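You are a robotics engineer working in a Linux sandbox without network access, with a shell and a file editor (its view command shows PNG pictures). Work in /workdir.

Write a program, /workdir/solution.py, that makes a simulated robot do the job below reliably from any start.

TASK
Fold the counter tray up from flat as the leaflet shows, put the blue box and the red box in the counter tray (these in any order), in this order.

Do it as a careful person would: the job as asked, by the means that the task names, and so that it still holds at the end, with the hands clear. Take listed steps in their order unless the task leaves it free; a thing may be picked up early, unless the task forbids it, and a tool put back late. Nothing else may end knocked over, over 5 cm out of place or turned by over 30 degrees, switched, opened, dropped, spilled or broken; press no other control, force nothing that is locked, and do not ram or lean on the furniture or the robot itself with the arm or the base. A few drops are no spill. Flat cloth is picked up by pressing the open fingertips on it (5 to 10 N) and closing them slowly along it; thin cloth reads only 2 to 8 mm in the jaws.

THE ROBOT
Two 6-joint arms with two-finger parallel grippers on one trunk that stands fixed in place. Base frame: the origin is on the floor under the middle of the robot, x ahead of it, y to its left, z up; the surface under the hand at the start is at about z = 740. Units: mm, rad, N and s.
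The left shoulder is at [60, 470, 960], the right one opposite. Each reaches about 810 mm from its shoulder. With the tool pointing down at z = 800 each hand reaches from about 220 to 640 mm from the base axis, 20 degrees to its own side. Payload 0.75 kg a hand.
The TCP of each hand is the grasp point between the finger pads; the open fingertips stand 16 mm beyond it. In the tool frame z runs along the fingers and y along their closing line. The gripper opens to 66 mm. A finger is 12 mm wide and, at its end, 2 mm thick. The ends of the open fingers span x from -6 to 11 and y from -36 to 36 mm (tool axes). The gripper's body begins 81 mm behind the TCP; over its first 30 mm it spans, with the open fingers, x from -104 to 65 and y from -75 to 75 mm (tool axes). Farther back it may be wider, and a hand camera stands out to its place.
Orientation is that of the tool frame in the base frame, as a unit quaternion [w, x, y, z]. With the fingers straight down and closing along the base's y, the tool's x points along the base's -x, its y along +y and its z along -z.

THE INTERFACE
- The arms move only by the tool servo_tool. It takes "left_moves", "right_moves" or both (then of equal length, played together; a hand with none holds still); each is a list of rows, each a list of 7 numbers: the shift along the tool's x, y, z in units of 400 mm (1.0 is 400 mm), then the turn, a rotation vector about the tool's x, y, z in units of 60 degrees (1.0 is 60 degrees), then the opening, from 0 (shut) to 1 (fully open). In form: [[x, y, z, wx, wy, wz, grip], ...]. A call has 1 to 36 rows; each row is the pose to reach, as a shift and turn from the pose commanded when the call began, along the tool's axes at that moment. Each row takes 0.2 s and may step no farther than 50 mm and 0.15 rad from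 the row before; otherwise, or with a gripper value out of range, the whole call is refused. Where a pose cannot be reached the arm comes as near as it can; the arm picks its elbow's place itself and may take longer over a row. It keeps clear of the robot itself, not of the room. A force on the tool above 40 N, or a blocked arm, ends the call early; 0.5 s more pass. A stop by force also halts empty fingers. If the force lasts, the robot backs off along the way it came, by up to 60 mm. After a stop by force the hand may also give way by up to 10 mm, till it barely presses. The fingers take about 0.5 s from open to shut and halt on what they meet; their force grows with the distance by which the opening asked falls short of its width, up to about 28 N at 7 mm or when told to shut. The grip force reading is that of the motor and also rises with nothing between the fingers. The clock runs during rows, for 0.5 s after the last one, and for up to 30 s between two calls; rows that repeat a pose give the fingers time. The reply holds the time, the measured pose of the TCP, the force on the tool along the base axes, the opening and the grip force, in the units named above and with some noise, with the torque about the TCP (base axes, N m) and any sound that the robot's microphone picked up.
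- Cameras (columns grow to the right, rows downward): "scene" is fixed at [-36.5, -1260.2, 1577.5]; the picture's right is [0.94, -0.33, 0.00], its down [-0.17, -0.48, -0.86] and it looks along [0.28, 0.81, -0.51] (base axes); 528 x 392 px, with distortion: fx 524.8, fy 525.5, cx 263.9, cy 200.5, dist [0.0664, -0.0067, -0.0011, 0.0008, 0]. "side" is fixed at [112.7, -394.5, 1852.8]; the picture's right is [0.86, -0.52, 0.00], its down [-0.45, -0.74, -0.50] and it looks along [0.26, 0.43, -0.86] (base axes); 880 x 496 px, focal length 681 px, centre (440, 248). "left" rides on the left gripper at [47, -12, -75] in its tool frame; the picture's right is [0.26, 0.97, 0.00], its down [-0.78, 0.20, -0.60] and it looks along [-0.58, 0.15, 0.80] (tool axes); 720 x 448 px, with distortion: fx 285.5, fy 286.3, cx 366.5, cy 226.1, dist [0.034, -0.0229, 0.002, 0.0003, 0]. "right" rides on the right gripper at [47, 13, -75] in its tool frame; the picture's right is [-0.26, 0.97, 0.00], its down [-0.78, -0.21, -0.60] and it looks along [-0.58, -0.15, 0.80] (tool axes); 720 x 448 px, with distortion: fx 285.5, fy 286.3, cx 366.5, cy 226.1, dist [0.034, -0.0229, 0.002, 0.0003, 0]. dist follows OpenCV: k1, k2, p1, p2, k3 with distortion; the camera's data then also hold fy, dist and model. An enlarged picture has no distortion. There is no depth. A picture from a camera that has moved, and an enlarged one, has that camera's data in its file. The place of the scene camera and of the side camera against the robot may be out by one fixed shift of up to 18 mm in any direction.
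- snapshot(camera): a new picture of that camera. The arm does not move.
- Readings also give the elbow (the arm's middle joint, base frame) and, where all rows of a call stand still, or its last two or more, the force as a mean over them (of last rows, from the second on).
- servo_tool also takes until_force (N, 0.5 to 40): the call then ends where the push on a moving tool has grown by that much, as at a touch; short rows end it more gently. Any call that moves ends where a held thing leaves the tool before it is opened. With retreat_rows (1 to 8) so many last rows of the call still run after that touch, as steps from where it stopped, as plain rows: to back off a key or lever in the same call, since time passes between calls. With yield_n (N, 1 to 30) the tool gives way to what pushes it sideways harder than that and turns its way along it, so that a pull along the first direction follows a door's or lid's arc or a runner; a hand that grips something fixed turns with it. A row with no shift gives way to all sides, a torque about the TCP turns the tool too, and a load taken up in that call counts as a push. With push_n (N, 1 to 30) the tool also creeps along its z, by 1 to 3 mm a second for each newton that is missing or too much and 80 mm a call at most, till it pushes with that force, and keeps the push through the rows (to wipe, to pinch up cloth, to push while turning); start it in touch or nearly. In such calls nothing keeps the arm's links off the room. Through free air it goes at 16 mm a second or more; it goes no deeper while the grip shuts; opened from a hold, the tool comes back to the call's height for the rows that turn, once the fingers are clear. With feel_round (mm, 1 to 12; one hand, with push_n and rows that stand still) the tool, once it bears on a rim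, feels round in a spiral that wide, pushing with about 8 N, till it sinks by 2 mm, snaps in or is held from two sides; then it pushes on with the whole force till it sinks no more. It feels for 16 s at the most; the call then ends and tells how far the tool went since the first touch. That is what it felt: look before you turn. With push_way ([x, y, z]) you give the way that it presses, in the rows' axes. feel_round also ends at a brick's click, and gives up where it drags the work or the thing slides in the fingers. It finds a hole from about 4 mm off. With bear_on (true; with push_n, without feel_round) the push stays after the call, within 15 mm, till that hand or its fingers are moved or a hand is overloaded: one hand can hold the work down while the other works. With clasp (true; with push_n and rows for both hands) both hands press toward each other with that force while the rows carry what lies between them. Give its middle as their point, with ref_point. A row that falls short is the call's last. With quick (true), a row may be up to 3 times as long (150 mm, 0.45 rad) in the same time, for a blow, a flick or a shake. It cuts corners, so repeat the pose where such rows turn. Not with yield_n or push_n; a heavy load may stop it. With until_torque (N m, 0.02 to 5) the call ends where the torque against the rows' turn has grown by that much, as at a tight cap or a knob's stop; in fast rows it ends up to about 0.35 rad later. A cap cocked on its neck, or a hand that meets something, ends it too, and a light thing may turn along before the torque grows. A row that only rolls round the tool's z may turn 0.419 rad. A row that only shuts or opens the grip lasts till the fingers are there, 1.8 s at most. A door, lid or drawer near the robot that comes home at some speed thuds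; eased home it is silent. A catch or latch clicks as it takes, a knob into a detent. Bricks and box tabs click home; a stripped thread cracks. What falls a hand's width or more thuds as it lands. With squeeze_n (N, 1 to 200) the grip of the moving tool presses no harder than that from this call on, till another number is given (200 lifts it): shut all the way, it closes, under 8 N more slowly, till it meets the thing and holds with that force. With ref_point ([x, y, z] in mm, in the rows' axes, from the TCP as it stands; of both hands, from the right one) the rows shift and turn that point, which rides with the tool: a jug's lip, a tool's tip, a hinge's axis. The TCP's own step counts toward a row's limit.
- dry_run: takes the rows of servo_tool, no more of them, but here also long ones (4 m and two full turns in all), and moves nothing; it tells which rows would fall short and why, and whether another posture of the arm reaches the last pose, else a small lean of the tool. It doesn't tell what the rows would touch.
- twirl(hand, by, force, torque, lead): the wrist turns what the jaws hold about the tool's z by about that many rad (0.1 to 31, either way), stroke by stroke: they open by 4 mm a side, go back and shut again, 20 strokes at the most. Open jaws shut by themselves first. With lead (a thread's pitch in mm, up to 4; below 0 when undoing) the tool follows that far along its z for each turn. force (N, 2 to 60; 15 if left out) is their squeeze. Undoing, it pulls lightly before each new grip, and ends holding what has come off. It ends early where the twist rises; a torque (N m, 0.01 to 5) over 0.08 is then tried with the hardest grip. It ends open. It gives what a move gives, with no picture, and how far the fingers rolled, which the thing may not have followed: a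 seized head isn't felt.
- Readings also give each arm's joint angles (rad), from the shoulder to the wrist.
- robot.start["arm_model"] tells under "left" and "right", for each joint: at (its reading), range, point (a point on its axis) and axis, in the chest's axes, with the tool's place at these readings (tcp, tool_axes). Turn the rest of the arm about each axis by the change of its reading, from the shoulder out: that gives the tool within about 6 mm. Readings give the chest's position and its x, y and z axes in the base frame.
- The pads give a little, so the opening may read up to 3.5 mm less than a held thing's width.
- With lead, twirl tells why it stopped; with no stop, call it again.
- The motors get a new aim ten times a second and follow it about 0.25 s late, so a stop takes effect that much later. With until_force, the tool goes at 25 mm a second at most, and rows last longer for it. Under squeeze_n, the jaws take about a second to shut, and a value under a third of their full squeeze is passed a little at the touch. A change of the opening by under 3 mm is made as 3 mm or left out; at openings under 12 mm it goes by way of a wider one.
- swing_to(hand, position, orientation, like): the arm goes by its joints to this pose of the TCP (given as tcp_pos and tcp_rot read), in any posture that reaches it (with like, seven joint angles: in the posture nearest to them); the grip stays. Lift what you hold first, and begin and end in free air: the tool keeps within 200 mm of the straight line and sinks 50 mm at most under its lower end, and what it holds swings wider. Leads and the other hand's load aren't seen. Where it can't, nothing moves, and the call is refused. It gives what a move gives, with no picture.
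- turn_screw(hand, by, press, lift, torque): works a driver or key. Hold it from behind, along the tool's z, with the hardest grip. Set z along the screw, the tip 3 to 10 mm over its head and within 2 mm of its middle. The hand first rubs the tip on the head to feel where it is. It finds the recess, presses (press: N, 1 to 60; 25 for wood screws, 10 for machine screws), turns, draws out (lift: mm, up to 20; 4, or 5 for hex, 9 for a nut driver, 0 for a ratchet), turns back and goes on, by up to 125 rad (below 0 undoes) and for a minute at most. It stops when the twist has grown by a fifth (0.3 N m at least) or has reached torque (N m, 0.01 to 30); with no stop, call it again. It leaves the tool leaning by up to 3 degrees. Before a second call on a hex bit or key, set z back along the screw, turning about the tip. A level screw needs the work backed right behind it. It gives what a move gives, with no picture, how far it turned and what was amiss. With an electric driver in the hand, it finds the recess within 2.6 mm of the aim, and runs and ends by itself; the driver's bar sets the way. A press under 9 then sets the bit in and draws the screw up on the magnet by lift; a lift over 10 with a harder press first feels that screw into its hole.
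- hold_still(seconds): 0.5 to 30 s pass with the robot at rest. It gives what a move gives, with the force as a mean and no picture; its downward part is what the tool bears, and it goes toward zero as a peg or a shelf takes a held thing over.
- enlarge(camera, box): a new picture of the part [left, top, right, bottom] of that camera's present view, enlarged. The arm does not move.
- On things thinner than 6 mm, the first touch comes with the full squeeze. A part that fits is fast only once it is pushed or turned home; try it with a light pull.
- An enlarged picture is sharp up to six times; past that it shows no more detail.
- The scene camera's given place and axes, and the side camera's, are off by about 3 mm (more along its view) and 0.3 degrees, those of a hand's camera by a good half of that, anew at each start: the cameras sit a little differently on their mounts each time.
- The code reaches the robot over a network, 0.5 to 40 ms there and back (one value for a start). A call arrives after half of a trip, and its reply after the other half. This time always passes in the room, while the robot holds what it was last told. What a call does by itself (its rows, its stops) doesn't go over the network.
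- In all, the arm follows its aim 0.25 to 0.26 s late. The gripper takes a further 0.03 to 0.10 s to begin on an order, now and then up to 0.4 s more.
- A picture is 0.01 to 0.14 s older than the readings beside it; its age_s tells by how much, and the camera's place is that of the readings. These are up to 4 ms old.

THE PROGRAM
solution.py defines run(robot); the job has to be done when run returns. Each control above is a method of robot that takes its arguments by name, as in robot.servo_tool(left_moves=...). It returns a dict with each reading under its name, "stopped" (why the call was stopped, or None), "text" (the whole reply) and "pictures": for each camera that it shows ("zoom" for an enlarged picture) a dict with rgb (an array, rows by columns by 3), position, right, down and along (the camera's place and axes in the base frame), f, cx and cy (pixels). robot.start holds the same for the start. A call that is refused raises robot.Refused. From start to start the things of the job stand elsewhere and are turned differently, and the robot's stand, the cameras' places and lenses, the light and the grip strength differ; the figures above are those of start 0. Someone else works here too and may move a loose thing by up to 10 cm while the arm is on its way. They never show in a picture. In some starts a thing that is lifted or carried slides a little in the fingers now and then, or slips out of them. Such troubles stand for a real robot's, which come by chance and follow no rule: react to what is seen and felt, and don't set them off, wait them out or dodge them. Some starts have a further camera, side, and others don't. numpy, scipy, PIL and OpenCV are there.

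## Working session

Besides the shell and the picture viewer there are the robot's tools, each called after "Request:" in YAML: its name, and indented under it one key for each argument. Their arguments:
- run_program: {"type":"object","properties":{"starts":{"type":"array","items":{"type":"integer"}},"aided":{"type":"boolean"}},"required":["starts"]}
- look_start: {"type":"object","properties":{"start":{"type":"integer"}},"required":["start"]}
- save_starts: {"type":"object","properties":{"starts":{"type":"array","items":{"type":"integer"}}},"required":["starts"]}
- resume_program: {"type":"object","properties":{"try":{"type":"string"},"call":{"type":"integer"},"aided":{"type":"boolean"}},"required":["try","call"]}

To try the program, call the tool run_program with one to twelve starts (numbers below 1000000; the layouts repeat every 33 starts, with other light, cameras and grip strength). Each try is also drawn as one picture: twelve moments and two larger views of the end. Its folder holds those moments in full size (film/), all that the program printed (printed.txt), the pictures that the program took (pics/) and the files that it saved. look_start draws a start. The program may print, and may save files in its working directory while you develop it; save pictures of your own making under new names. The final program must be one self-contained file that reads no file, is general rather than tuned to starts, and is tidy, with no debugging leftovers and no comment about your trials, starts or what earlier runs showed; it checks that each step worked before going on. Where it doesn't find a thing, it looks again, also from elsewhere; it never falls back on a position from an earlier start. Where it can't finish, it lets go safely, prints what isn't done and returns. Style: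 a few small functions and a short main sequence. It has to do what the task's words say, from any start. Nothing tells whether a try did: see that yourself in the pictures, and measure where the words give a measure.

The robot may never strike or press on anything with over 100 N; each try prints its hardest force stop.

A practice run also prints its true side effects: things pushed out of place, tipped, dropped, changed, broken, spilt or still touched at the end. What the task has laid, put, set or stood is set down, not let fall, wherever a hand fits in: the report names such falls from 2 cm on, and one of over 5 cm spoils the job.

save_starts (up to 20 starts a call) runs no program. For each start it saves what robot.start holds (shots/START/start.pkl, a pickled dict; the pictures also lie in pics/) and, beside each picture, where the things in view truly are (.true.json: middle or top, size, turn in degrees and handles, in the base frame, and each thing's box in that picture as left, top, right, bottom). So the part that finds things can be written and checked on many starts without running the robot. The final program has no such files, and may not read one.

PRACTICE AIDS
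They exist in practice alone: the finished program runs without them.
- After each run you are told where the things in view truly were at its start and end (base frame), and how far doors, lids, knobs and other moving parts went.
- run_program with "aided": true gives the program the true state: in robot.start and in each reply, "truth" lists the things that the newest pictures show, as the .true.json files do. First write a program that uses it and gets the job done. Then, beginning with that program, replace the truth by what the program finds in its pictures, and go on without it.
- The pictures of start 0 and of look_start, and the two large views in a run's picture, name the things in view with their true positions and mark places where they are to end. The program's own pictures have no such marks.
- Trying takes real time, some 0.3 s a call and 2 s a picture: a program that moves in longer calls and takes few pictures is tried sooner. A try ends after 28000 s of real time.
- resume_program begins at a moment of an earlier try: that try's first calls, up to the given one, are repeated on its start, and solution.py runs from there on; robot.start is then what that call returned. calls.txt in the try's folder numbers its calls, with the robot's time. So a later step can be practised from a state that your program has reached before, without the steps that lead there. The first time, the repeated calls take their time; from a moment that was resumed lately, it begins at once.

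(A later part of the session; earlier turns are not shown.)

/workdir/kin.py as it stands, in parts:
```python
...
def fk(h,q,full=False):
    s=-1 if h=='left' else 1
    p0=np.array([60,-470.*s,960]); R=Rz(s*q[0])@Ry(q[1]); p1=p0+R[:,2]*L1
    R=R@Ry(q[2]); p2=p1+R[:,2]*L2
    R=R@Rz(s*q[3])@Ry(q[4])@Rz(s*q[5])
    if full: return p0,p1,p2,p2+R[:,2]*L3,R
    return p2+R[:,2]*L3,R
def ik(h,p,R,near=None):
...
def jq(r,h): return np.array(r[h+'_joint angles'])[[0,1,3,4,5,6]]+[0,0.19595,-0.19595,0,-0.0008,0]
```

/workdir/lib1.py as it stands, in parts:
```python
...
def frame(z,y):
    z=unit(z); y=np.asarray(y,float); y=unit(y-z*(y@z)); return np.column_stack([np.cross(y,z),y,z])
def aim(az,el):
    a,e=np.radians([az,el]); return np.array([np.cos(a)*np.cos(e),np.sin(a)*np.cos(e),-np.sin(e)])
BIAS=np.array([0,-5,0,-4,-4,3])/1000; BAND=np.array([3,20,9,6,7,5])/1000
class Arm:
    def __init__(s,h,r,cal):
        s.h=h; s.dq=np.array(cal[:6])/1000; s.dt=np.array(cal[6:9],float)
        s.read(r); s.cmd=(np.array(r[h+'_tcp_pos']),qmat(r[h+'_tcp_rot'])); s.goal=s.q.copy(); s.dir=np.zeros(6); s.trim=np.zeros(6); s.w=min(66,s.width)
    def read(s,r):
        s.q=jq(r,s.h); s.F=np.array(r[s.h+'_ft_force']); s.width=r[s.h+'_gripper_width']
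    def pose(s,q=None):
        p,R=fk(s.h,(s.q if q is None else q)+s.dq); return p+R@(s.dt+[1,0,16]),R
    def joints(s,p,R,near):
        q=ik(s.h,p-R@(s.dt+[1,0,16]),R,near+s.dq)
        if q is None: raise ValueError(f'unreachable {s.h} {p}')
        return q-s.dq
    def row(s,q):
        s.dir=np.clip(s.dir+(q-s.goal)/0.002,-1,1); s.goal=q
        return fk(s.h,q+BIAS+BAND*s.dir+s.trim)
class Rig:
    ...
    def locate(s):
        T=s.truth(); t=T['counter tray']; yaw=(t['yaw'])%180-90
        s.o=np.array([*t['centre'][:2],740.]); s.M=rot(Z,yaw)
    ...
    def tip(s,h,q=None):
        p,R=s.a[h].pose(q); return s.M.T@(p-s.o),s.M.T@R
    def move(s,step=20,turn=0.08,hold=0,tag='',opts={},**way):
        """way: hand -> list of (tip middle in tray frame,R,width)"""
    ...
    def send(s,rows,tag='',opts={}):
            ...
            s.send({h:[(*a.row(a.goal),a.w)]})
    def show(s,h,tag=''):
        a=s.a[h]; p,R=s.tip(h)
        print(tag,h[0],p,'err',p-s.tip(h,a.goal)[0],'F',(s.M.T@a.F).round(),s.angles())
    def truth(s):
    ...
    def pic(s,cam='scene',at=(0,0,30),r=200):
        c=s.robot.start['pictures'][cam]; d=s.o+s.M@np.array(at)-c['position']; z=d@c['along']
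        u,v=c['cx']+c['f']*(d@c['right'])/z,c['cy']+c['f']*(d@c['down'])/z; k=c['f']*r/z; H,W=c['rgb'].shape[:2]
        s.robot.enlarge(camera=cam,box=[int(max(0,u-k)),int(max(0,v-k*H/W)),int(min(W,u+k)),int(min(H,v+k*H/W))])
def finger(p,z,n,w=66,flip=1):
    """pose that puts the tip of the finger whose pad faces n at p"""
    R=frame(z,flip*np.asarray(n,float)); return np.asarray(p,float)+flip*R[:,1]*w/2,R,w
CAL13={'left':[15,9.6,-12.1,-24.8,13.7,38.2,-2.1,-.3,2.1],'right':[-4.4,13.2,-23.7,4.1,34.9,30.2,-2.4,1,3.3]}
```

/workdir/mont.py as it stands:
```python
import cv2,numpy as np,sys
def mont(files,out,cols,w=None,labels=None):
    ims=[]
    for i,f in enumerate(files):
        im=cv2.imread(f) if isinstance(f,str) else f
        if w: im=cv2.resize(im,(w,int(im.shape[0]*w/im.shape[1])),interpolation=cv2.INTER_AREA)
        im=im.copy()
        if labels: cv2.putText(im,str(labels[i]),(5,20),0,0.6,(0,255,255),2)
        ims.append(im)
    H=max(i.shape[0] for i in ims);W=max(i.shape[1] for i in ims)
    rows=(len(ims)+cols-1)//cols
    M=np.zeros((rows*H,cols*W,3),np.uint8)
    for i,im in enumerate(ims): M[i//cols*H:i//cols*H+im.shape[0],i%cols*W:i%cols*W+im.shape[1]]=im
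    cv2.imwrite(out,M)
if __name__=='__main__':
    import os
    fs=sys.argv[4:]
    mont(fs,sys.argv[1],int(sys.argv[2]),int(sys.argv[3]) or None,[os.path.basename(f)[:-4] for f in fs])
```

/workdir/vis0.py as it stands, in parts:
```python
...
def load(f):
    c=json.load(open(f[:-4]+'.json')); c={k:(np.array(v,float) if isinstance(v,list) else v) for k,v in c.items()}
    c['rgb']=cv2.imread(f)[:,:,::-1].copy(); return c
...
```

Request:
run_program:
  starts: [13]
  aided: true

```text
start 13: the program ran to its end; ended at 24 s after 29 calls; force stops 0; side effects: tray is still touched; picture: runs/008_start13/film.png
truly, at the start (base frame, mm): counter tray middle [451.0, 4.0, 741.0], turned -77.0 degrees; blue box middle [276.0, 392.0, 761.0], turned -19.0 degrees; counter tray inside top [455.0, 5.0, 743.0], turned -77.0 degrees; red box middle [354.0, -208.0, 761.0], turned 110.0 degrees; counter tray right front ear middle [387.0, -129.0, 741.0], turned to 0.0 degrees (shut 90.0, open 0.0); counter tray right outer wall middle [478.0, -113.0, 741.0], turned to 0.0 degrees (shut 90.0, open 0.0); counter tray right wall top middle [485.0, -145.0, 741.0], turned to 0.0 degrees (shut 90.0, open 0.0); counter tray right inner wall middle [492.0, -176.0, 741.0], turned to 0.0 degrees (shut 90.0, open 0.0); counter tray front wall middle [360.0, -16.0, 741.0], turned to 0.0 degrees (shut 90.0, open 0.0); counter tray right back ear middle [566.0, -89.0, 741.0], turned to 0.0 degrees (shut 90.0, open 0.0); counter tray back wall middle [542.0, 24.0, 741.0], turned to 0.0 degrees (shut 90.0, open 0.0); counter tray left inner wall middle [411.0, 184.0, 741.0], turned to 0.0 degrees (shut 90.0, open 0.0); counter tray left wall top middle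 [418.0, 153.0, 741.0], turned to 0.0 degrees (shut 90.0, open 0.0); counter tray left front ear middle [336.0, 97.0, 741.0], turned to 0.0 degrees (shut 90.0, open 0.0); counter tray left outer wall middle [425.0, 121.0, 741.0], turned to 0.0 degrees (shut 90.0, open 0.0); counter tray left back ear middle [515.0, 137.0, 741.0], turned to 0.0 degrees (shut 90.0, open 0.0)
truly, at the end (base frame, mm): counter tray middle [453.0, 6.0, 741.0], turned -73.0 degrees; blue box middle [276.0, 392.0, 761.0], turned -19.0 degrees; counter tray inside top [457.0, 7.0, 743.0], turned -73.0 degrees; red box middle [354.0, -208.0, 761.0], turned 110.0 degrees; counter tray left front ear middle [331.0, 89.0, 742.0], turned to 0.0 degrees (shut 90.0, open 0.0); counter tray right outer wall middle [489.0, -108.0, 742.0], turned to 0.0 degrees (shut 90.0, open 0.0); counter tray left outer wall middle [417.0, 121.0, 742.0], turned to 0.0 degrees (shut 90.0, open 0.0); counter tray left wall top middle [407.0, 151.0, 742.0], turned to 0.0 degrees (shut 90.0, open 0.0); counter tray right wall top middle [499.0, -139.0, 742.0], turned to -0.0 degrees (shut 90.0, open 0.0); counter tray front wall middle [364.0, -22.0, 742.0], turned to 0.0 degrees (shut 90.0, open 0.0); counter tray right front ear middle [400.0, -132.0, 742.0], turned to 0.0 degrees (shut 90.0, open 0.0); counter tray back wall middle [542.0, 34.0, 742.0], turned to 0.0 degrees (shut 90.0, open 0.0); counter tray left inner wall middle [398.0, 182.0, 742.0], turned to 0.0 degrees (shut 90.0, open 0.0); counter tray right back ear middle [575.0, -77.0, 742.0], turned to 0.0 degrees (shut 90.0, open 0.0); counter tray right inner wall middle [508.0, -170.0, 742.0], turned to -0.0 degrees (shut 90.0, open 0.0); counter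 tray left back ear middle [506.0, 144.0, 742.0], turned to 0.0 degrees (shut 90.0, open 0.0)
truly, parts that move: counter tray right front ear turns from 90 (shut) to 0 (open) degrees: 0 at the start, 0 to 0 on the way, 0 at the end; counter tray right outer wall turns from 90 (shut) to 0 (open) degrees: 0 at the start, 0 to 0 on the way, 0 at the end; counter tray right wall top turns from 90 (shut) to 0 (open) degrees: 0 at the start, 0 to 0 on the way, -0 at the end; counter tray right inner wall turns from 90 (shut) to 0 (open) degrees: 0 at the start, 0 to 0 on the way, -0 at the end; counter tray front wall turns from 90 (shut) to 0 (open) degrees: 0 at the start, 0 to 0 on the way, 0 at the end; counter tray right back ear turns from 90 (shut) to 0 (open) degrees: 0 at the start, 0 to 0 on the way, 0 at the end; counter tray back wall turns from 90 (shut) to 0 (open) degrees: 0 at the start, 0 to 0 on the way, 0 at the end; counter tray left inner wall turns from 90 (shut) to 0 (open) degrees: 0 at the start, 0 to 0 on the way, 0 at the end
36.1] err [1.6 2.  0.8] F [ 4. -3. -7.] N0 F0 L[0,0|0,0,0] R[0,0|0,0,0] @[0. 0. 1.] 13 t0
 r [  1.3 -41.1  11.3] err [ 1.3 -1.1 -0.7] F [ 8.  3. -6.] N0 F0 L[0,0|0,0,0] R[0,0|0,0,0] @[0. 0. 1.] 13 t0
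6 l [-87.7 140.6  31.1] err [-0.7  1.8 -0.1] F [-3.  4.  4.] N0 F0 L[0,0|0,0,0] R[0,0|0,0,0] @[0. 0. 1.] 13 t0
6 r [  1.3 -42.    7.2] err [ 1.3 -2.  -0.8] F [-8. -3.  7.] N0 F0 L[0,0|0,0,0] R[0,0|0,0,0] @[0. 0. 1.] 13 t0
3 l [-86.1 138.4  28.7] err [ 0.9 -0.4  0.4] F [-3.  4.  5.] N0 F0 L[0,0|0,-0,-0] R[0,0|0,-0,-0] @[2. 1. 1.] 13 t0
3 r [  3.1 -39.6   6.7] err [3.1 0.4 1.7] F [-8. -5.  7.] N0 F0 L[0,0|0,-0,-0] R[0,0|0,-0,-0] @[2. 1. 1.] 13 t0
1 l [-85.5 137.6  27.5] err [ 1.5 -1.2  1.2] F [-1.  3.  4.] N0 F0 L[0,0|0,-0,-0] R[0,0|0,-0,-0] @[3. 2. 1.] 13 t0
1 r [  4.3 -39.    6.6] err [4.3 1.  3.6] F [-8. -5.  7.] N0 F0 L[0,0|0,-0,-0] R[0,0|0,-0,-0] @[3. 2. 1.] 13 t0
-1 l [-85.7 137.3  25.6] err [ 1.3 -1.4  1.3] F [-4.  4.  5.] N0 F0 L[0,0|0,-0,-0] R[0,0|0,-0,-0] @[4. 2. 1.] 13 t0
-1 r [  5.  -38.4   6.6] err [5.  1.6 5.6] F [-8. -4.  9.] N0 F0 L[0,0|0,-0,-0] R[0,0|0,-0,-0] @[4. 2. 1.] 13 t0
-3 l [-85.7 136.8  24.9] err [ 1.3 -1.9  2.6] F [-2.  3.  5.] N0 F0 L[0,0|0,-0,-0] R[0,0|0,-0,-0] @[5. 3. 1.] 13 t0
-3 r [  6.  -37.7   6.8] err [6.  2.3 7.8] F [-4. -2.  8.] N0 F0 L[0,0|0,-0,-0] R[0,0|0,-0,-0] @[5. 3. 1.] 13 t0
150 l [-81.7 130.6  25. ] err [5.3 1.8 0.7] F [-3. 12. 13.] N0 F0 L[0,0|0,-0,-0] R[0,0|0,-0,-0] @[5. 3. 1.] 13 t0
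147 l [-81.6 127.3  24. ] err [ 5.4  1.5 -0.3] F [-3. 15. 14.] N0 F0 L[0,0|0,-0,-0] R[0,0|0,-0,-0] @[5. 4. 1.] 13 t0
144 l [-82.4 121.9  24.8] err [ 4.6 -0.9  0.5] F [-3.  8.  6.] N0 F0 L[0,0|0,0,0] R[0,0|0,-0,-0] @[4. 3. 1.] 15 t0
141 l [-82.2 120.9  24. ] err [ 4.8  1.1 -0.3] F [-4.  9.  8.] N0 F0 L[0,0|0,0,0] R[0,0|0,-0,-0] @[3. 2. 1.] 16 t0
138 l [-81.8 117.6  24.7] err [5.2 0.8 0.5] F [-3.  8.  6.] N0 F0 L[0,0|0,0,0] R[0,0|0,-0,-0] @[2. 1. 1.] 17 t0
(138, 2) l [-84.4 116.2  29.2] err [ 2.6 -0.6  1.9] F [ 4. -4. -6.] N0 F0 L[0,0|0,0,0] R[0,0|0,-0,-0] @[2. 1. 1.] 17 t0
(137, 5) l [-84.8 116.4  31.7] err [2.2 0.6 1.4] F [-0.  1. -7.] N0 F0 L[0,0|0,0,0] R[0,0|0,-0,-0] @[2. 1. 1.] 17 t0
(135, 8) l [-85.2 114.7  35.2] err [1.8 0.9 1.9] F [ 1.  2. -4.] N0 F0 L[0,0|0,0,0] R[0,0|0,-0,-0] @[2. 1. 1.] 17 t0
(130, 12) l [-83.8 108.9  38.3] err [3.2 0.1 1. ] F [-0.  2. -6.] N0 F0 L[0,0|0,0,0] R[0,0|0,-0,-0] @[2. 1. 1.] 17 t0
(120, 20) l [-84.5  98.6  45. ] err [ 2.5 -0.1 -0.3] F [-0.  2. -6.] N0 F0 L[0,0|0,0,0] R[0,0|0,-0,-0] @[2. 1. 1.] 17 t0
```

```bash
cd /workdir; cat > last.sh <<'E'
#!/bin/bash
# montage of the pictures that the newest run took: last.sh cols width [pattern]
d=$(ls -dt runs/* | head -1); python3 mont.py v/a.png ${1:-4} ${2:-480} $(ls $d/pics/*${3}*.png | grep -v /000_); echo $d
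E
chmod +x last.sh; ./last.sh
```

```text
runs/008_start13
```

View /workdir/v/a.png

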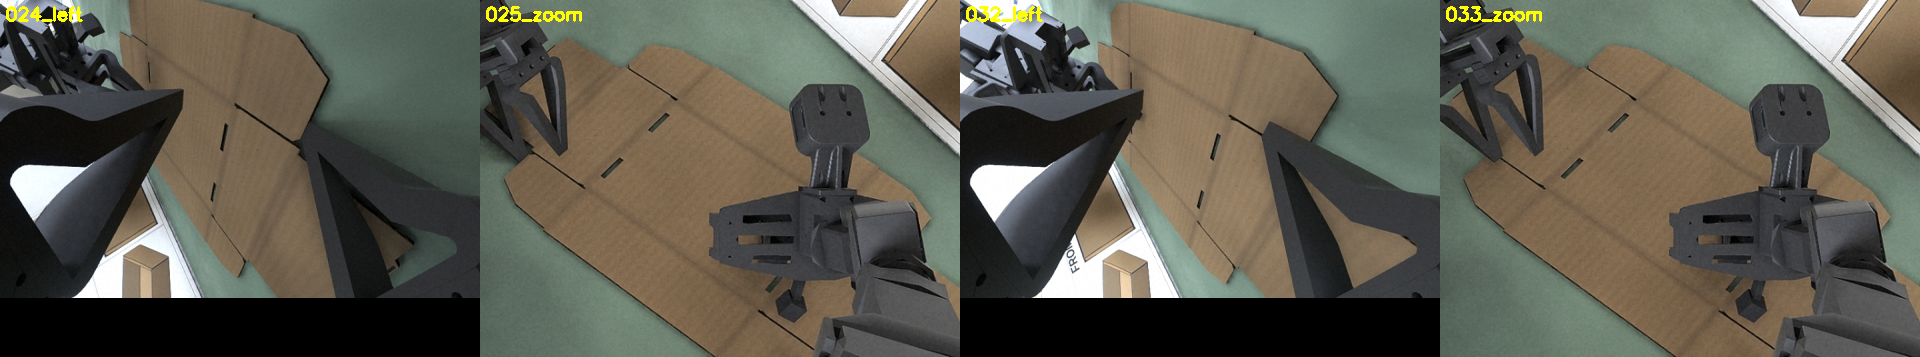

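```bash
cd /workdir; cat >> kin.py <<'E'
def jac(h,q,pt=np.zeros(3)):
    p,R=fk(h,q); p=p+R@pt; J=np.zeros((6,6))
    for j in range(6):
        d=np.zeros(6); d[j]=1e-5; p2,R2=fk(h,q+d)
        J[:3,j]=(p2+R2@pt-p)/1e-5/1000; J[3:,j]=Rot.from_matrix(R2@R.T).as_rotvec()/1e-5
    return J
E
cat > an4.py <<'E'
from kin import *
import pickle,glob
np.set_printoptions(suppress=True,linewidth=200,precision=2)
for d in ['runs/007_start13','runs/007_start6','runs/008_start13']:
  log=pickle.load(open(d+'/log.pkl','rb'))
  for h in('left','right'):
    E=[];T=[]
    for tag,r,cmd in log:
        if 'time' not in r: continue
        c=cmd[h] if len(cmd[h])==2 else cmd[h][0]
        q=jq(r,h); E.append(ik(h,*c,q)-q); T.append(-jac(h,q).T@np.r_[r[h+'_ft_force'],r[h+'_torque']])
    E=np.array(E);T=np.array(T)
    print(d,h,np.array([np.polyfit(E[:,j],T[:,j],1)[0] for j in range(6)]),'corr',np.array([np.corrcoef(E[:,j],T[:,j])[0,1] for j in range(6)]),'sdT',T.std(0),'sdE',1000*E.std(0))
E
python3 an4.py
```

```text
runs/007_start13 left [ -47.13   23.77  200.51   22.79 -116.3     3.33] corr [-0.28  0.62  0.9   0.3  -0.65  0.52] sdT [0.76 0.68 2.13 0.47 1.21 0.05] sdE [ 4.48 17.93  9.6   6.13  6.82  8.38]
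runs/007_start13 right [ -36.85   10.41  188.95   26.41 -132.2     2.05] corr [-0.19  0.38  0.83  0.44 -0.58  0.32] sdT [0.85 0.49 2.4  0.41 1.34 0.05] sdE [ 4.36 17.96 10.54  6.85  5.9   7.84]
runs/007_start6 left [ -78.2    20.32  216.63   22.33 -116.9     0.02] corr [-0.29  0.55  0.9   0.43 -0.65  0.  ] sdT [0.79 0.63 2.04 0.44 1.14 0.05] sdE [ 2.92 17.04  8.42  8.38  6.29  6.84]
runs/007_start6 right [ -72.82   13.67  234.24   40.18 -122.7     3.49] corr [-0.33  0.48  0.94  0.61 -0.64  0.37] sdT [0.87 0.57 2.49 0.45 1.39 0.06] sdE [ 3.97 19.98  9.96  6.89  7.26  6.72]
runs/008_start13 left [ 67.36  98.76 170.45   1.89 -47.55   0.95] corr [ 0.43  0.94  0.85  0.04 -0.41  0.2 ] sdT [0.51 1.91 1.26 0.27 0.46 0.03] sdE [ 3.24 18.13  6.25  5.9   3.9   6.48]
runs/008_start13 right [145.99 110.   122.5   -0.93  -5.43   0.16] corr [ 0.75  0.74  0.77 -0.07 -0.04  0.05] sdT [0.63 1.82 1.17 0.14 0.46 0.03] sdE [ 3.26 12.17  7.36 10.57  3.74  9.87]
```

```bash
cd /workdir; python3 - <<'E'
s=open('lib1.py').read()
s=s.replace("        return fk(s.h,q+BIAS+BAND*s.dir+s.trim)","""        tau=jac(s.h,q,np.array([0,0,16.]))[:3].T@s.push
        return fk(s.h,q+BIAS+BAND*s.dir+s.trim+tau/KP)""")
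s=s.replace("s.trim=np.zeros(6);","s.trim=np.zeros(6); s.push=np.zeros(3);")
s=s.replace("class Arm:","KP=np.array([60,265,227,15,37,10.])\nclass Arm:")
s=s.replace("    def show(s","""    def press(s,h,F):
        a=s.a[h]; a.push=s.M@np.array(F,float); a.goal=a.q.copy()
        a.dir=np.clip(jac(h,a.q)[:3].T@a.push/KP/0.003,-1,1)
        s.send({h:[(*a.row(a.goal),a.w)]})
    def show(s""")
s=s.replace("print(tag,h[0],p,'err'","print(tag,h[0],p-R[:,1]*np.sign(R[2,1])*a.width/2,'err'")
open('lib1.py','w').write(s)
E
cat > e4.py <<'E'
def run(robot):
    G=Rig(robot,CAL13)
    H=frame(aim(75,50),aim(165,0))
    z=aim(-90,40); S=lambda x,y,zz,z=z:finger([x,y,zz],z,Z,66,-1)
    G.move(right=[([-25,-50,120],H,66)],left=[S(-87,160,100)])
    G.move(right=[([-25,-50,3],H,66)],left=[S(-87,160,10)]); G.show('left');G.show('right')
    for f in (4,8,12,16):
        G.press('right',[0,0,-f]);G.show('right',f)
    G.locate()
    for zz in (4,2,0,-1):
        G.move(left=[S(-87,160,zz)]); G.show('left',zz)
    for y in (150,147,144,141):
        G.move(left=[S(-87,y,-1)],step=4); G.show('left',y)
    robot.snapshot(camera='left'); G.pic()
    for y,zz in ((141,2),(140,5),(138,8),(130,12),(120,20)):
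        G.move(left=[S(-87,y,zz)],step=4); G.show('left',(y,zz))
    robot.snapshot(camera='left'); G.pic()
E
cat kin.py lib1.py e4.py > solution.py; python3 fake.py 13
```

```text
calls 19
left [ 0.6  0.2  1.3  0.   0.5 -1.3] [0.7 0.8 2.1 2.2 1.5 0.7]
right [ 0.6  0.5  1.1 -0.   0.5 -1.8] [0.8 1.1 1.5 1.1 1.4 0.7]
```

Request:
run_program:
  starts: [13]
  aided: true

```text
start 13: the program ran to its end; ended at 20 s after 23 calls; force stops 0; side effects: tray is still touched; picture: runs/009_start13/film.png
truly, at the start (base frame, mm): counter tray middle [451.0, 4.0, 741.0], turned -77.0 degrees; blue box middle [276.0, 392.0, 761.0], turned -19.0 degrees; counter tray inside top [455.0, 5.0, 743.0], turned -77.0 degrees; red box middle [354.0, -208.0, 761.0], turned 110.0 degrees; counter tray right front ear middle [387.0, -129.0, 741.0], turned to 0.0 degrees (shut 90.0, open 0.0); counter tray right outer wall middle [478.0, -113.0, 741.0], turned to 0.0 degrees (shut 90.0, open 0.0); counter tray right wall top middle [485.0, -145.0, 741.0], turned to 0.0 degrees (shut 90.0, open 0.0); counter tray right inner wall middle [492.0, -176.0, 741.0], turned to 0.0 degrees (shut 90.0, open 0.0); counter tray front wall middle [360.0, -16.0, 741.0], turned to 0.0 degrees (shut 90.0, open 0.0); counter tray right back ear middle [566.0, -89.0, 741.0], turned to 0.0 degrees (shut 90.0, open 0.0); counter tray back wall middle [542.0, 24.0, 741.0], turned to 0.0 degrees (shut 90.0, open 0.0); counter tray left inner wall middle [411.0, 184.0, 741.0], turned to 0.0 degrees (shut 90.0, open 0.0); counter tray left wall top middle [418.0, 153.0, 741.0], turned to 0.0 degrees (shut 90.0, open 0.0); counter tray left front ear middle [336.0, 97.0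, 741.0], turned to 0.0 degrees (shut 90.0, open 0.0); counter tray left outer wall middle [425.0, 121.0, 741.0], turned to 0.0 degrees (shut 90.0, open 0.0); counter tray left back ear middle [515.0, 137.0, 741.0], turned to 0.0 degrees (shut 90.0, open 0.0)
truly, at the end (base frame, mm): counter tray middle [452.0, 3.0, 742.0], turned -77.0 degrees; blue box middle [276.0, 392.0, 761.0], turned -19.0 degrees; counter tray inside top [455.0, 4.0, 743.0], turned -77.0 degrees; red box middle [354.0, -208.0, 761.0], turned 110.0 degrees; counter tray left front ear middle [337.0, 96.0, 742.0], turned to -0.0 degrees (shut 90.0, open 0.0); counter tray right outer wall middle [478.0, -114.0, 742.0], turned to 0.0 degrees (shut 90.0, open 0.0); counter tray right front ear middle [387.0, -130.0, 742.0], turned to 0.0 degrees (shut 90.0, open 0.0); counter tray right wall top middle [485.0, -145.0, 742.0], turned to -0.0 degrees (shut 90.0, open 0.0); counter tray front wall middle [361.0, -17.0, 742.0], turned to 0.0 degrees (shut 90.0, open 0.0); counter tray left outer wall middle [425.0, 120.0, 742.0], turned to 0.0 degrees (shut 90.0, open 0.0); counter tray left wall top middle [418.0, 152.0, 742.0], turned to -0.0 degrees (shut 90.0, open 0.0); counter tray right inner wall middle [492.0, -176.0, 742.0], turned to -0.0 degrees (shut 90.0, open 0.0); counter tray left inner wall middle [411.0, 183.0, 742.0], turned to -0.0 degrees (shut 90.0, open 0.0); counter tray right back ear middle [566.0, -90.0, 742.0], turned to 0.0 degrees (shut 90.0, open 0.0); counter tray back wall middle [542.0, 24.0, 742.0], turned to 0.0 degrees (shut 90.0, open 0.0); counter tray left back ear middle [516.0, 137.0, 742.0], turned to 0.0 degrees (shut 90.0, open 0.0)
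truly, parts that move: counter tray right front ear turns from 90 (shut) to 0 (open) degrees: 0 at the start, 0 to 0 on the way, 0 at the end; counter tray right outer wall turns from 90 (shut) to 0 (open) degrees: 0 at the start, 0 to 0 on the way, 0 at the end; counter tray right wall top turns from 90 (shut) to 0 (open) degrees: 0 at the start, 0 to 0 on the way, -0 at the end; counter tray right inner wall turns from 90 (shut) to 0 (open) degrees: 0 at the start, 0 to 0 on the way, -0 at the end; counter tray front wall turns from 90 (shut) to 0 (open) degrees: 0 at the start, 0 to 0 on the way, 0 at the end; counter tray right back ear turns from 90 (shut) to 0 (open) degrees: 0 at the start, 0 to 0 on the way, 0 at the end; counter tray back wall turns from 90 (shut) to 0 (open) degrees: 0 at the start, 0 to 0 on the way, 0 at the end; counter tray left inner wall turns from 90 (shut) to 0 (open) degrees: 0 at the start, 0 to 0 on the way, -0 at the end
 l [-87.1 158.4   7.2] err [-0.1 -1.7 -2.9] F [-2.  5.  4.] N0 F-0 L[0,0|0,0,0] R[0,0|0,0,0] @[1. 2. 1.] 13 t0
 r [-52.8 -41.3   6.9] err [ 4.  -0.3  4.1] F [-10.  -6.  10.] N0 F-0 L[0,0|0,0,0] R[0,0|0,0,0] @[1. 2. 1.] 13 t0
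4 r [-52.4 -41.4   6.1] err [ 0.3 -0.2 -0.8] F [ 5.  4. 10.] N0 F-0 L[0,0|0,-0,-0] R[0,0|0,-0,-0] @[2. 1. 2.] 12 t0
8 r [-53.3 -41.9   5.5] err [-1.  -0.5 -0.5] F [ 4.  4. 13.] N0 F0 L[0,0|0,-0,-0] R[0,0|0,-0,-0] @[1. 1. 1.] 13 t0
12 r [-53.1 -42.4   5.5] err [-0.  -0.7  0.1] F [ 9.  7. 17.] N0 F0 L[0,0|0,-0,-0] R[0,0|0,-0,-0] @[1. 1. 2.] 12 t0
16 r [-53.1 -43.9   5.1] err [-0.1 -1.7 -0.4] F [ 7.  6. 20.] N0 F0 L[0,0|0,-0,-0] R[0,0|0,-0,-0] @[ 1. -0.  2.] 13 t0
4 l [-89.1 159.3   1.1] err [-2.3 -0.8 -2.9] F [-3.  3.  5.] N0 F0 L[0,0|0,-0,-0] R[0,0|0,-0,-0] @[0. 0. 2.] 13 t0
2 l [-88.6 158.9  -0.6] err [-1.7 -1.2 -2.7] F [-3.  3.  4.] N0 F0 L[0,0|0,-0,-0] R[0,0|0,-0,-0] @[0. 0. 2.] 13 t0
0 l [-88.3 158.   -0.3] err [-1.4 -2.  -0.3] F [-5.  6.  9.] N0 F0 L[0,0|0,-0,-0] R[0,0|0,-0,-0] @[0. 0. 2.] 13 t0
-1 l [-87.5 157.9  -0.4] err [-0.6 -2.1  0.6] F [-5.  5.  8.] N0 F0 L[0,0|0,-0,-0] R[0,0|0,-0,-0] @[0. 0. 2.] 13 t0
150 l [-83.9 152.9  -0.6] err [ 3.6  2.9 -0.1] F [-9. 21. 21.] N0 F0 L[0,0|0,-0,-0] R[0,0|0,-0,-0] @[0. 0. 2.] 12 t0
147 l [-83.1 150.7  -0.7] err [ 4.4  3.7 -0.1] F [-5. 16. 16.] N0 F0 L[0,0|0,-0,-0] R[0,0|0,-0,-0] @[0. 0. 2.] 12 t0
144 l [-82.4 146.9  -1.1] err [ 4.9  2.8 -0.5] F [-3. 14. 13.] N0 F0 L[0,0|0,-0,-0] R[0,0|0,-0,-0] @[0. 0. 2.] 12 t0
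141 l [-81.4 143.5  -0.8] err [ 5.9  2.3 -0.1] F [-3. 13. 10.] N0 F0 L[0,0|0,-0,-0] R[0,0|0,-0,-0] @[0. 0. 2.] 13 t0
(141, 2) l [-84.5 143.5  -0.7] err [ 2.6  2.1 -3.1] F [ 1.  3. -4.] N0 F0 L[0,0|0,-0,-0] R[0,0|0,-0,-0] @[-0. -1.  2.] 13 t0
(140, 5) l [-84.5 141.    3.6] err [ 2.4  0.7 -1.6] F [-0.  2. -5.] N0 F0 L[-0,0|0,-0,-0] R[0,0|0,-0,-0] @[-0. -1.  2.] 13 t0
(138, 8) l [-84.5 137.9   7.8] err [ 2.3 -0.4 -0.5] F [-1.  1. -6.] N0 F0 L[-0,0|0,-0,-0] R[0,0|0,-0,-0] @[-0. -1.  2.] 13 t0
(130, 12) l [-85.  129.   11.5] err [ 1.8 -1.2 -0.6] F [ 0.  2. -5.] N0 F0 L[-0,0|0,-0,-0] R[0,0|0,-0,-0] @[-0. -1.  2.] 13 t0
(120, 20) l [-85.  120.7  19.6] err [ 1.8  0.4 -0.6] F [-0.  2. -6.] N0 F0 L[-0,0|0,-0,-0] R[0,0|0,-0,-0] @[-0. -1.  2.] 13 t0
```

```bash
cd /workdir; ./last.sh
```

```text
runs/009_start13
```

View /workdir/v/a.png

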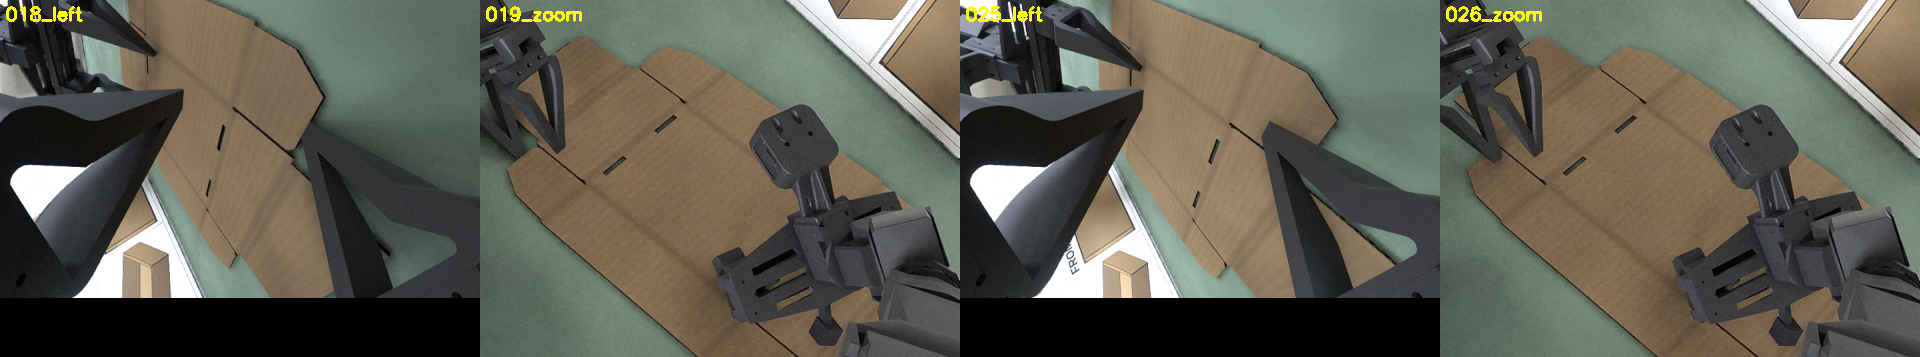

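```bash
cd /workdir; cat > e4.py <<'E'
def run(robot):
    G=Rig(robot,CAL13)
    H=frame(aim(75,50),aim(165,0))
    z=aim(-90,40); S=lambda x,y,zz,z=z:finger([x,y,zz],z,Z,66,-1)
    G.move(right=[([-25,-50,120],H,66)],left=[S(-87,160,100)])
    G.move(right=[([-25,-50,6],H,66)],left=[S(-87,160,10)])
    for f in (8,18): G.press('right',[0,0,-f])
    for F in (4,8,12):
        G.locate()
        G.move(left=[S(-87,160,20),S(-87,151,10)])
        for zz in (4,2,0):
            G.move(left=[S(-87,151,zz)])
        G.show('left')
        for i in range(2): G.press('left',[0,-F,-1]);G.show('left',F)
        robot.enlarge(camera='left',box=[380,130,540,230])
        p,R=G.tip('left')
        for zz in (2,5,10):
            G.move(left=[(p+[0,0,zz],R,66)],step=4); G.show('left',zz)
        robot.enlarge(camera='left',box=[380,130,540,230])
        G.a['left'].push*=0
E
cat kin.py lib1.py e4.py > solution.py; python3 fake.py 13
```

```text
calls 31
left [ 0.6  0.2  1.3  0.   0.5 -1.2] [0.8 0.7 2.1 2.3 1.5 0.7]
right [ 0.6  0.5  1.1 -0.   0.5 -1.8] [0.8 1.1 1.4 1.1 1.4 0.7]
```

Request:
run_program:
  starts: [13]
  aided: true

```text
start 13: the program ran to its end; ended at 32 s after 37 calls; force stops 0; side effects: tray is still touched; picture: runs/010_start13/film.png
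truly, at the start (base frame, mm): counter tray middle [451.0, 4.0, 741.0], turned -77.0 degrees; blue box middle [276.0, 392.0, 761.0], turned -19.0 degrees; counter tray inside top [455.0, 5.0, 743.0], turned -77.0 degrees; red box middle [354.0, -208.0, 761.0], turned 110.0 degrees; counter tray right front ear middle [387.0, -129.0, 741.0], turned to 0.0 degrees (shut 90.0, open 0.0); counter tray right outer wall middle [478.0, -113.0, 741.0], turned to 0.0 degrees (shut 90.0, open 0.0); counter tray right wall top middle [485.0, -145.0, 741.0], turned to 0.0 degrees (shut 90.0, open 0.0); counter tray right inner wall middle [492.0, -176.0, 741.0], turned to 0.0 degrees (shut 90.0, open 0.0); counter tray front wall middle [360.0, -16.0, 741.0], turned to 0.0 degrees (shut 90.0, open 0.0); counter tray right back ear middle [566.0, -89.0, 741.0], turned to 0.0 degrees (shut 90.0, open 0.0); counter tray back wall middle [542.0, 24.0, 741.0], turned to 0.0 degrees (shut 90.0, open 0.0); counter tray left inner wall middle [411.0, 184.0, 741.0], turned to 0.0 degrees (shut 90.0, open 0.0); counter tray left wall top middle [418.0, 153.0, 741.0], turned to 0.0 degrees (shut 90.0, open 0.0); counter tray left front ear middle [336.0, 97.0, 741.0], turned to 0.0 degrees (shut 90.0, open 0.0); counter tray left outer wall middle [425.0, 121.0, 741.0], turned to 0.0 degrees (shut 90.0, open 0.0); counter tray left back ear middle [515.0, 137.0, 741.0], turned to 0.0 degrees (shut 90.0, open 0.0)
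truly, at the end (base frame, mm): counter tray middle [451.0, 3.0, 742.0], turned -77.0 degrees; blue box middle [276.0, 392.0, 761.0], turned -19.0 degrees; counter tray inside top [455.0, 4.0, 743.0], turned -77.0 degrees; red box middle [354.0, -208.0, 761.0], turned 110.0 degrees; counter tray right outer wall middle [477.0, -114.0, 742.0], turned to 0.0 degrees (shut 90.0, open 0.0); counter tray right front ear middle [387.0, -130.0, 742.0], turned to 0.0 degrees (shut 90.0, open 0.0); counter tray right wall top middle [484.0, -146.0, 742.0], turned to -0.0 degrees (shut 90.0, open 0.0); counter tray left front ear middle [336.0, 96.0, 742.0], turned to 0.0 degrees (shut 90.0, open 0.0); counter tray front wall middle [360.0, -17.0, 742.0], turned to 0.0 degrees (shut 90.0, open 0.0); counter tray right inner wall middle [491.0, -177.0, 742.0], turned to -0.0 degrees (shut 90.0, open 0.0); counter tray right back ear middle [566.0, -90.0, 742.0], turned to 0.0 degrees (shut 90.0, open 0.0); counter tray back wall middle [542.0, 23.0, 742.0], turned to 0.0 degrees (shut 90.0, open 0.0); counter tray left outer wall middle [425.0, 120.0, 742.0], turned to 0.0 degrees (shut 90.0, open 0.0); counter tray left wall top middle [418.0, 152.0, 742.0], turned to -0.0 degrees (shut 90.0, open 0.0); counter tray left inner wall middle [411.0, 183.0, 742.0], turned to -0.0 degrees (shut 90.0, open 0.0); counter tray left back ear middle [516.0, 136.0, 742.0], turned to 0.0 degrees (shut 90.0, open 0.0)
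truly, parts that move: counter tray right front ear turns from 90 (shut) to 0 (open) degrees: 0 at the start, 0 to 0 on the way, 0 at the end; counter tray right outer wall turns from 90 (shut) to 0 (open) degrees: 0 at the start, 0 to 0 on the way, 0 at the end; counter tray right wall top turns from 90 (shut) to 0 (open) degrees: 0 at the start, 0 to 0 on the way, -0 at the end; counter tray right inner wall turns from 90 (shut) to 0 (open) degrees: 0 at the start, 0 to 0 on the way, -0 at the end; counter tray front wall turns from 90 (shut) to 0 (open) degrees: 0 at the start, 0 to 0 on the way, 0 at the end; counter tray right back ear turns from 90 (shut) to 0 (open) degrees: 0 at the start, 0 to 0 on the way, 0 at the end; counter tray back wall turns from 90 (shut) to 0 (open) degrees: 0 at the start, 0 to 0 on the way, 0 at the end; counter tray left inner wall turns from 90 (shut) to 0 (open) degrees: 0 at the start, 0 to 0 on the way, -0 at the end
 l [-86.  150.7  -0.6] err [ 1.1 -0.4 -0.7] F [-2.  7.  8.] N0 F0 L[0,0|0,-0,-0] R[0,0|0,0,-0] @[-0. -1.  2.] 13 t0
4 l [-89.7 143.5   2. ] err [-4.  -6.9  2.9] F [-2.  3. -4.] N0 F0 L[0,0|0,-0,-0] R[0,0|0,0,-0] @[-0. -1.  2.] 13 t0
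4 l [-93.2 138.8   3.6] err [-3.6 -4.5  1.8] F [-1.  2. -3.] N0 F0 L[0,0|0,-0,-0] R[0,0|0,0,-0] @[-0. -1.  2.] 13 t0
2 l [-95.9 130.7  11.2] err [-3.1 -7.8  5.8] F [-0.  1. -6.] N0 F0 L[0,0|0,-0,-0] R[0,0|0,0,-0] @[-0. -1.  2.] 13 t0
5 l [-94.6 130.9  12.7] err [-1.8 -7.6  4.3] F [ 4. -5. -7.] N0 F0 L[0,0|0,-0,-0] R[0,0|0,0,-0] @[-0. -1.  2.] 13 t0
10 l [-97.4 134.2  16.1] err [-4.5 -4.7  2.4] F [ 4. -4. -8.] N0 F0 L[0,0|0,-0,-0] R[0,0|0,0,-0] @[-0. -1.  2.] 13 t0
 l [-83.5 149.3   0. ] err [ 3.6 -1.9 -0.1] F [-2.  3.  4.] N0 F0 L[0,0|0,-0,-0] R[0,0|0,0,-0] @[0. 0. 2.] 13 t0
8 l [-89.7 133.8   8.2] err [ -6.7 -14.6   9. ] F [-0.  1. -5.] N0 F0 L[0,0|0,-0,-0] R[0,0|0,0,-0] @[0. 0. 2.] 13 t0
8 l [-94.5 120.   16. ] err [ -4.9 -12.9   8.4] F [-1.  2. -4.] N0 F0 L[0,0|0,-0,-0] R[0,0|0,0,-0] @[0. 0. 2.] 13 t0
2 l [-100.   105.1   27.4] err [ -5.8 -13.9  10.2] F [-1.  2. -4.] N0 F0 L[0,0|0,-0,-0] R[0,0|0,-0,-0] @[0. 0. 2.] 13 t0
5 l [-101.5  105.6   28. ] err [ -7.7 -13.5   7.6] F [ 3. -5. -7.] N0 F0 L[0,0|0,-0,-0] R[0,0|0,-0,-0] @[0. 0. 2.] 13 t0
10 l [-102.5  109.3   30.5] err [ -8.4 -10.2   4.9] F [ 4. -4. -7.] N0 F0 L[0,0|0,-0,-0] R[0,0|0,-0,-0] @[-1.  0.  2.] 13 t0
 l [-87.  149.6   0.6] err [-0.1 -1.6  0.6] F [-2.  3.  5.] N0 F0 L[0,0|0,-0,-0] R[0,0|0,-0,-0] @[-0. -1.  2.] 13 t0
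12 l [-99.8 128.4  15. ] err [-13.5 -19.8  15.5] F [-0.  1. -5.] N0 F0 L[0,0|0,-0,-0] R[0,0|0,-0,-0] @[-0. -1.  2.] 13 t0
12 l [-111.5  109.6   28.8] err [-12.1 -17.4  14.7] F [-0.  1. -6.] N0 F0 L[0,0|0,-0,-0] R[0,0|0,-0,-0] @[-0. -1.  2.] 13 t0
2 l [-122.4   91.6   43.8] err [-11.1 -16.7  13.9] F [-1.  1. -5.] N0 F0 L[0,0|0,-0,-0] R[0,0|0,-0,-0] @[-0. -1.  2.] 13 t0
5 l [-121.6   91.4   46.4] err [-10.7 -17.   13.4] F [ 3. -4. -7.] N0 F0 L[0,0|0,-0,-0] R[0,0|0,-0,-0] @[-0. -1.  2.] 13 t0
10 l [-123.1   93.1   50. ] err [-12.1 -15.5  11.9] F [ 4. -5. -6.] N0 F0 L[0,0|0,-0,-0] R[0,0|0,-0,-0] @[-0. -1.  2.] 13 t0
```

```bash
cd /workdir; ./last.sh 6 330
```

```text
runs/010_start13
```

View /workdir/v/a.png

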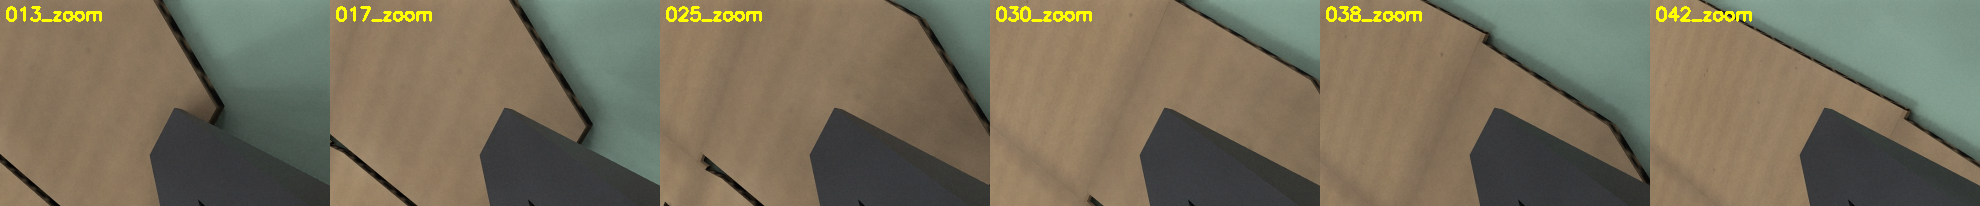

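```bash
cd /workdir; cat > e4.py <<'E'
def run(robot):
    G=Rig(robot,CAL13)
    H=frame(aim(75,50),aim(165,0))
    z=aim(-90,40); S=lambda x,y,zz,z=z:finger([x,y,zz],z,Z,66,-1)
    G.move(right=[([-25,-50,120],H,66)],left=[S(-87,160,100)])
    G.move(right=[([-25,-50,6],H,66)],left=[S(-87,160,10)])
    for f in (8,18): G.press('right',[0,0,-f])
    G.locate()
    G.move(left=[S(-87,160,20),S(-87,151,10),S(-87,151,0)])
    for y in (146,143,140,137,134):
        G.move(left=[S(-87,y,0)]); G.show('left',y)
        robot.enlarge(camera='left',box=[380,130,540,230])
    for y,zz in ((134,3),(134,6),(134,10),(130,15),(125,25)):
        G.move(left=[S(-87,y,zz)],step=4); G.show('left',zz)
    robot.enlarge(camera='left',box=[380,130,540,230])
E
cat kin.py lib1.py e4.py > solution.py
```

```text
(no output)
```

Request:
run_program:
  starts: [13]
  aided: true

```text
start 13: the program ran to its end; ended at 17 s after 21 calls; force stops 0; side effects: tray is still touched; picture: runs/011_start13/film.png
truly, at the start (base frame, mm): counter tray middle [451.0, 4.0, 741.0], turned -77.0 degrees; blue box middle [276.0, 392.0, 761.0], turned -19.0 degrees; counter tray inside top [455.0, 5.0, 743.0], turned -77.0 degrees; red box middle [354.0, -208.0, 761.0], turned 110.0 degrees; counter tray right front ear middle [387.0, -129.0, 741.0], turned to 0.0 degrees (shut 90.0, open 0.0); counter tray right outer wall middle [478.0, -113.0, 741.0], turned to 0.0 degrees (shut 90.0, open 0.0); counter tray right wall top middle [485.0, -145.0, 741.0], turned to 0.0 degrees (shut 90.0, open 0.0); counter tray right inner wall middle [492.0, -176.0, 741.0], turned to 0.0 degrees (shut 90.0, open 0.0); counter tray front wall middle [360.0, -16.0, 741.0], turned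 to 0.0 degrees (shut 90.0, open 0.0); counter tray right back ear middle [566.0, -89.0, 741.0], turned to 0.0 degrees (shut 90.0, open 0.0); counter tray back wall middle [542.0, 24.0, 741.0], turned to 0.0 degrees (shut 90.0, open 0.0); counter tray left inner wall middle [411.0, 184.0, 741.0], turned to 0.0 degrees (shut 90.0, open 0.0); counter tray left wall top middle [418.0, 153.0, 741.0], turned to 0.0 degrees (shut 90.0, open 0.0); counter tray left front ear middle [336.0, 97.0, 741.0], turned to 0.0 degrees (shut 90.0, open 0.0); counter tray left outer wall middle [425.0, 121.0, 741.0], turned to 0.0 degrees (shut 90.0, open 0.0); counter tray left back ear middle [515.0, 137.0, 741.0], turned to 0.0 degrees (shut 90.0, open 0.0)
truly, at the end (base frame, mm): counter tray middle [451.0, 1.0, 742.0], turned -77.0 degrees; blue box middle [276.0, 392.0, 761.0], turned -19.0 degrees; counter tray inside top [455.0, 2.0, 743.0], turned -77.0 degrees; red box middle [354.0, -208.0, 761.0], turned 110.0 degrees; counter tray left front ear middle [336.0, 93.0, 742.0], turned to 0.8 degrees (shut 90.0, open 0.0); counter tray right outer wall middle [479.0, -116.0, 742.0], turned to 0.0 degrees (shut 90.0, open 0.0); counter tray right front ear middle [388.0, -133.0, 742.0], turned to 0.0 degrees (shut 90.0, open 0.0); counter tray right wall top middle [486.0, -147.0, 742.0], turned to 0.0 degrees (shut 90.0, open 0.0); counter tray front wall middle [361.0, -20.0, 742.0], turned to 0.0 degrees (shut 90.0, open 0.0); counter tray left outer wall middle [424.0, 118.0, 742.0], turned to 0.1 degrees (shut 90.0, open 0.0); counter tray left wall top middle [417.0, 149.0, 742.0], turned to -0.0 degrees (shut 90.0, open 0.0); counter tray left inner wall middle [410.0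, 180.0, 742.0], turned to -0.0 degrees (shut 90.0, open 0.0); counter tray right inner wall middle [493.0, -178.0, 742.0], turned to -0.0 degrees (shut 90.0, open 0.0); counter tray right back ear middle [567.0, -91.0, 742.0], turned to 0.0 degrees (shut 90.0, open 0.0); counter tray back wall middle [542.0, 22.0, 742.0], turned to 0.0 degrees (shut 90.0, open 0.0); counter tray left back ear middle [514.0, 135.0, 742.0], turned to 0.0 degrees (shut 90.0, open 0.0)
truly, parts that move: counter tray right front ear turns from 90 (shut) to 0 (open) degrees: 0 at the start, 0 to 0 on the way, 0 at the end; counter tray right outer wall turns from 90 (shut) to 0 (open) degrees: 0 at the start, 0 to 0 on the way, 0 at the end; counter tray right wall top turns from 90 (shut) to 0 (open) degrees: 0 at the start, 0 to 0 on the way, 0 at the end; counter tray right inner wall turns from 90 (shut) to 0 (open) degrees: 0 at the start, 0 to 0 on the way, -0 at the end; counter tray front wall turns from 90 (shut) to 0 (open) degrees: 0 at the start, 0 to 0 on the way, 0 at the end; counter tray right back ear turns from 90 (shut) to 0 (open) degrees: 0 at the start, 0 to 0 on the way, 0 at the end; counter tray back wall turns from 90 (shut) to 0 (open) degrees: 0 at the start, 0 to 0 on the way, 0 at the end; counter tray left inner wall turns from 90 (shut) to 0 (open) degrees: 0 at the start, 0 to 0 on the way, -0 at the end
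146 l [-83.5 148.1  -0.5] err [ 3.8  2.1 -0.7] F [-4. 10.  8.] N0 F0 L[0,0|0,-0,-0] R[0,0|0,0,-0] @[0. 0. 2.] 13 t0
143 l [-83.1 146.3  -0.5] err [ 4.2  3.4 -0.8] F [-2. 15. 14.] N0 F0 L[0,0|0,-0,-0] R[0,0|0,0,-0] @[0. 0. 2.] 13 t0
140 l [-82.  143.   -0.6] err [ 5.3  2.9 -0.7] F [-3. 13. 10.] N0 F0 L[0,0|0,-0,-0] R[0,0|0,0,-0] @[-1. -1.  2.] 13 t0
137 l [-82.1 141.2  -0.5] err [ 5.4  4.  -0.9] F [-4. 19. 15.] N0 F0 L[0,0|0,-0,-0] R[0,0|0,0,-0] @[-1. -2.  2.] 13 t0
134 l [-81.3 140.4  -1.5] err [ 6.2  5.9 -1.9] F [-5. 20. 15.] N0 F0 L[0,0|0,-0,-0] R[0,0|0,0,-0] @[-2. -3.  2.] 13 t0
3 l [-84.3 139.7  -0.1] err [ 2.8  5.1 -3.5] F [ 1.  7. -4.] N0 F0 L[0,0|0,-0,-0] R[0,0|0,0,-0] @[-2. -3.  2.] 13 t0
6 l [-85.2 139.5   1.9] err [ 1.8  4.9 -4.5] F [ 3. -0. -7.] N0 F0 L[2,0|0,-0,-0] R[0,0|0,0,-0] @[-2. -3.  2.] 13 t0
10 l [-87.4 136.1   8.2] err [-0.7  1.7 -2.1] F [ 3. -2. -6.] N0 F0 L[1,0|0,-0,-0] R[0,0|0,0,-0] @[-2. -3.  2.] 13 t0
15 l [-84.9 130.   15. ] err [ 1.9 -0.4 -0.2] F [ 0.  1. -6.] N0 F0 L[1,0|0,-0,-0] R[0,0|0,0,-0] @[-2. -3.  2.] 13 t0
25 l [-83.3 124.8  25. ] err [ 3.4 -0.6 -0.2] F [ 0.  1. -6.] N0 F0 L[1,0|0,-0,-0] R[0,0|0,0,-0] @[-2. -3.  2.] 13 t0
```

```bash
cd /workdir; ./last.sh 6 330
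```

```text
runs/011_start13
```

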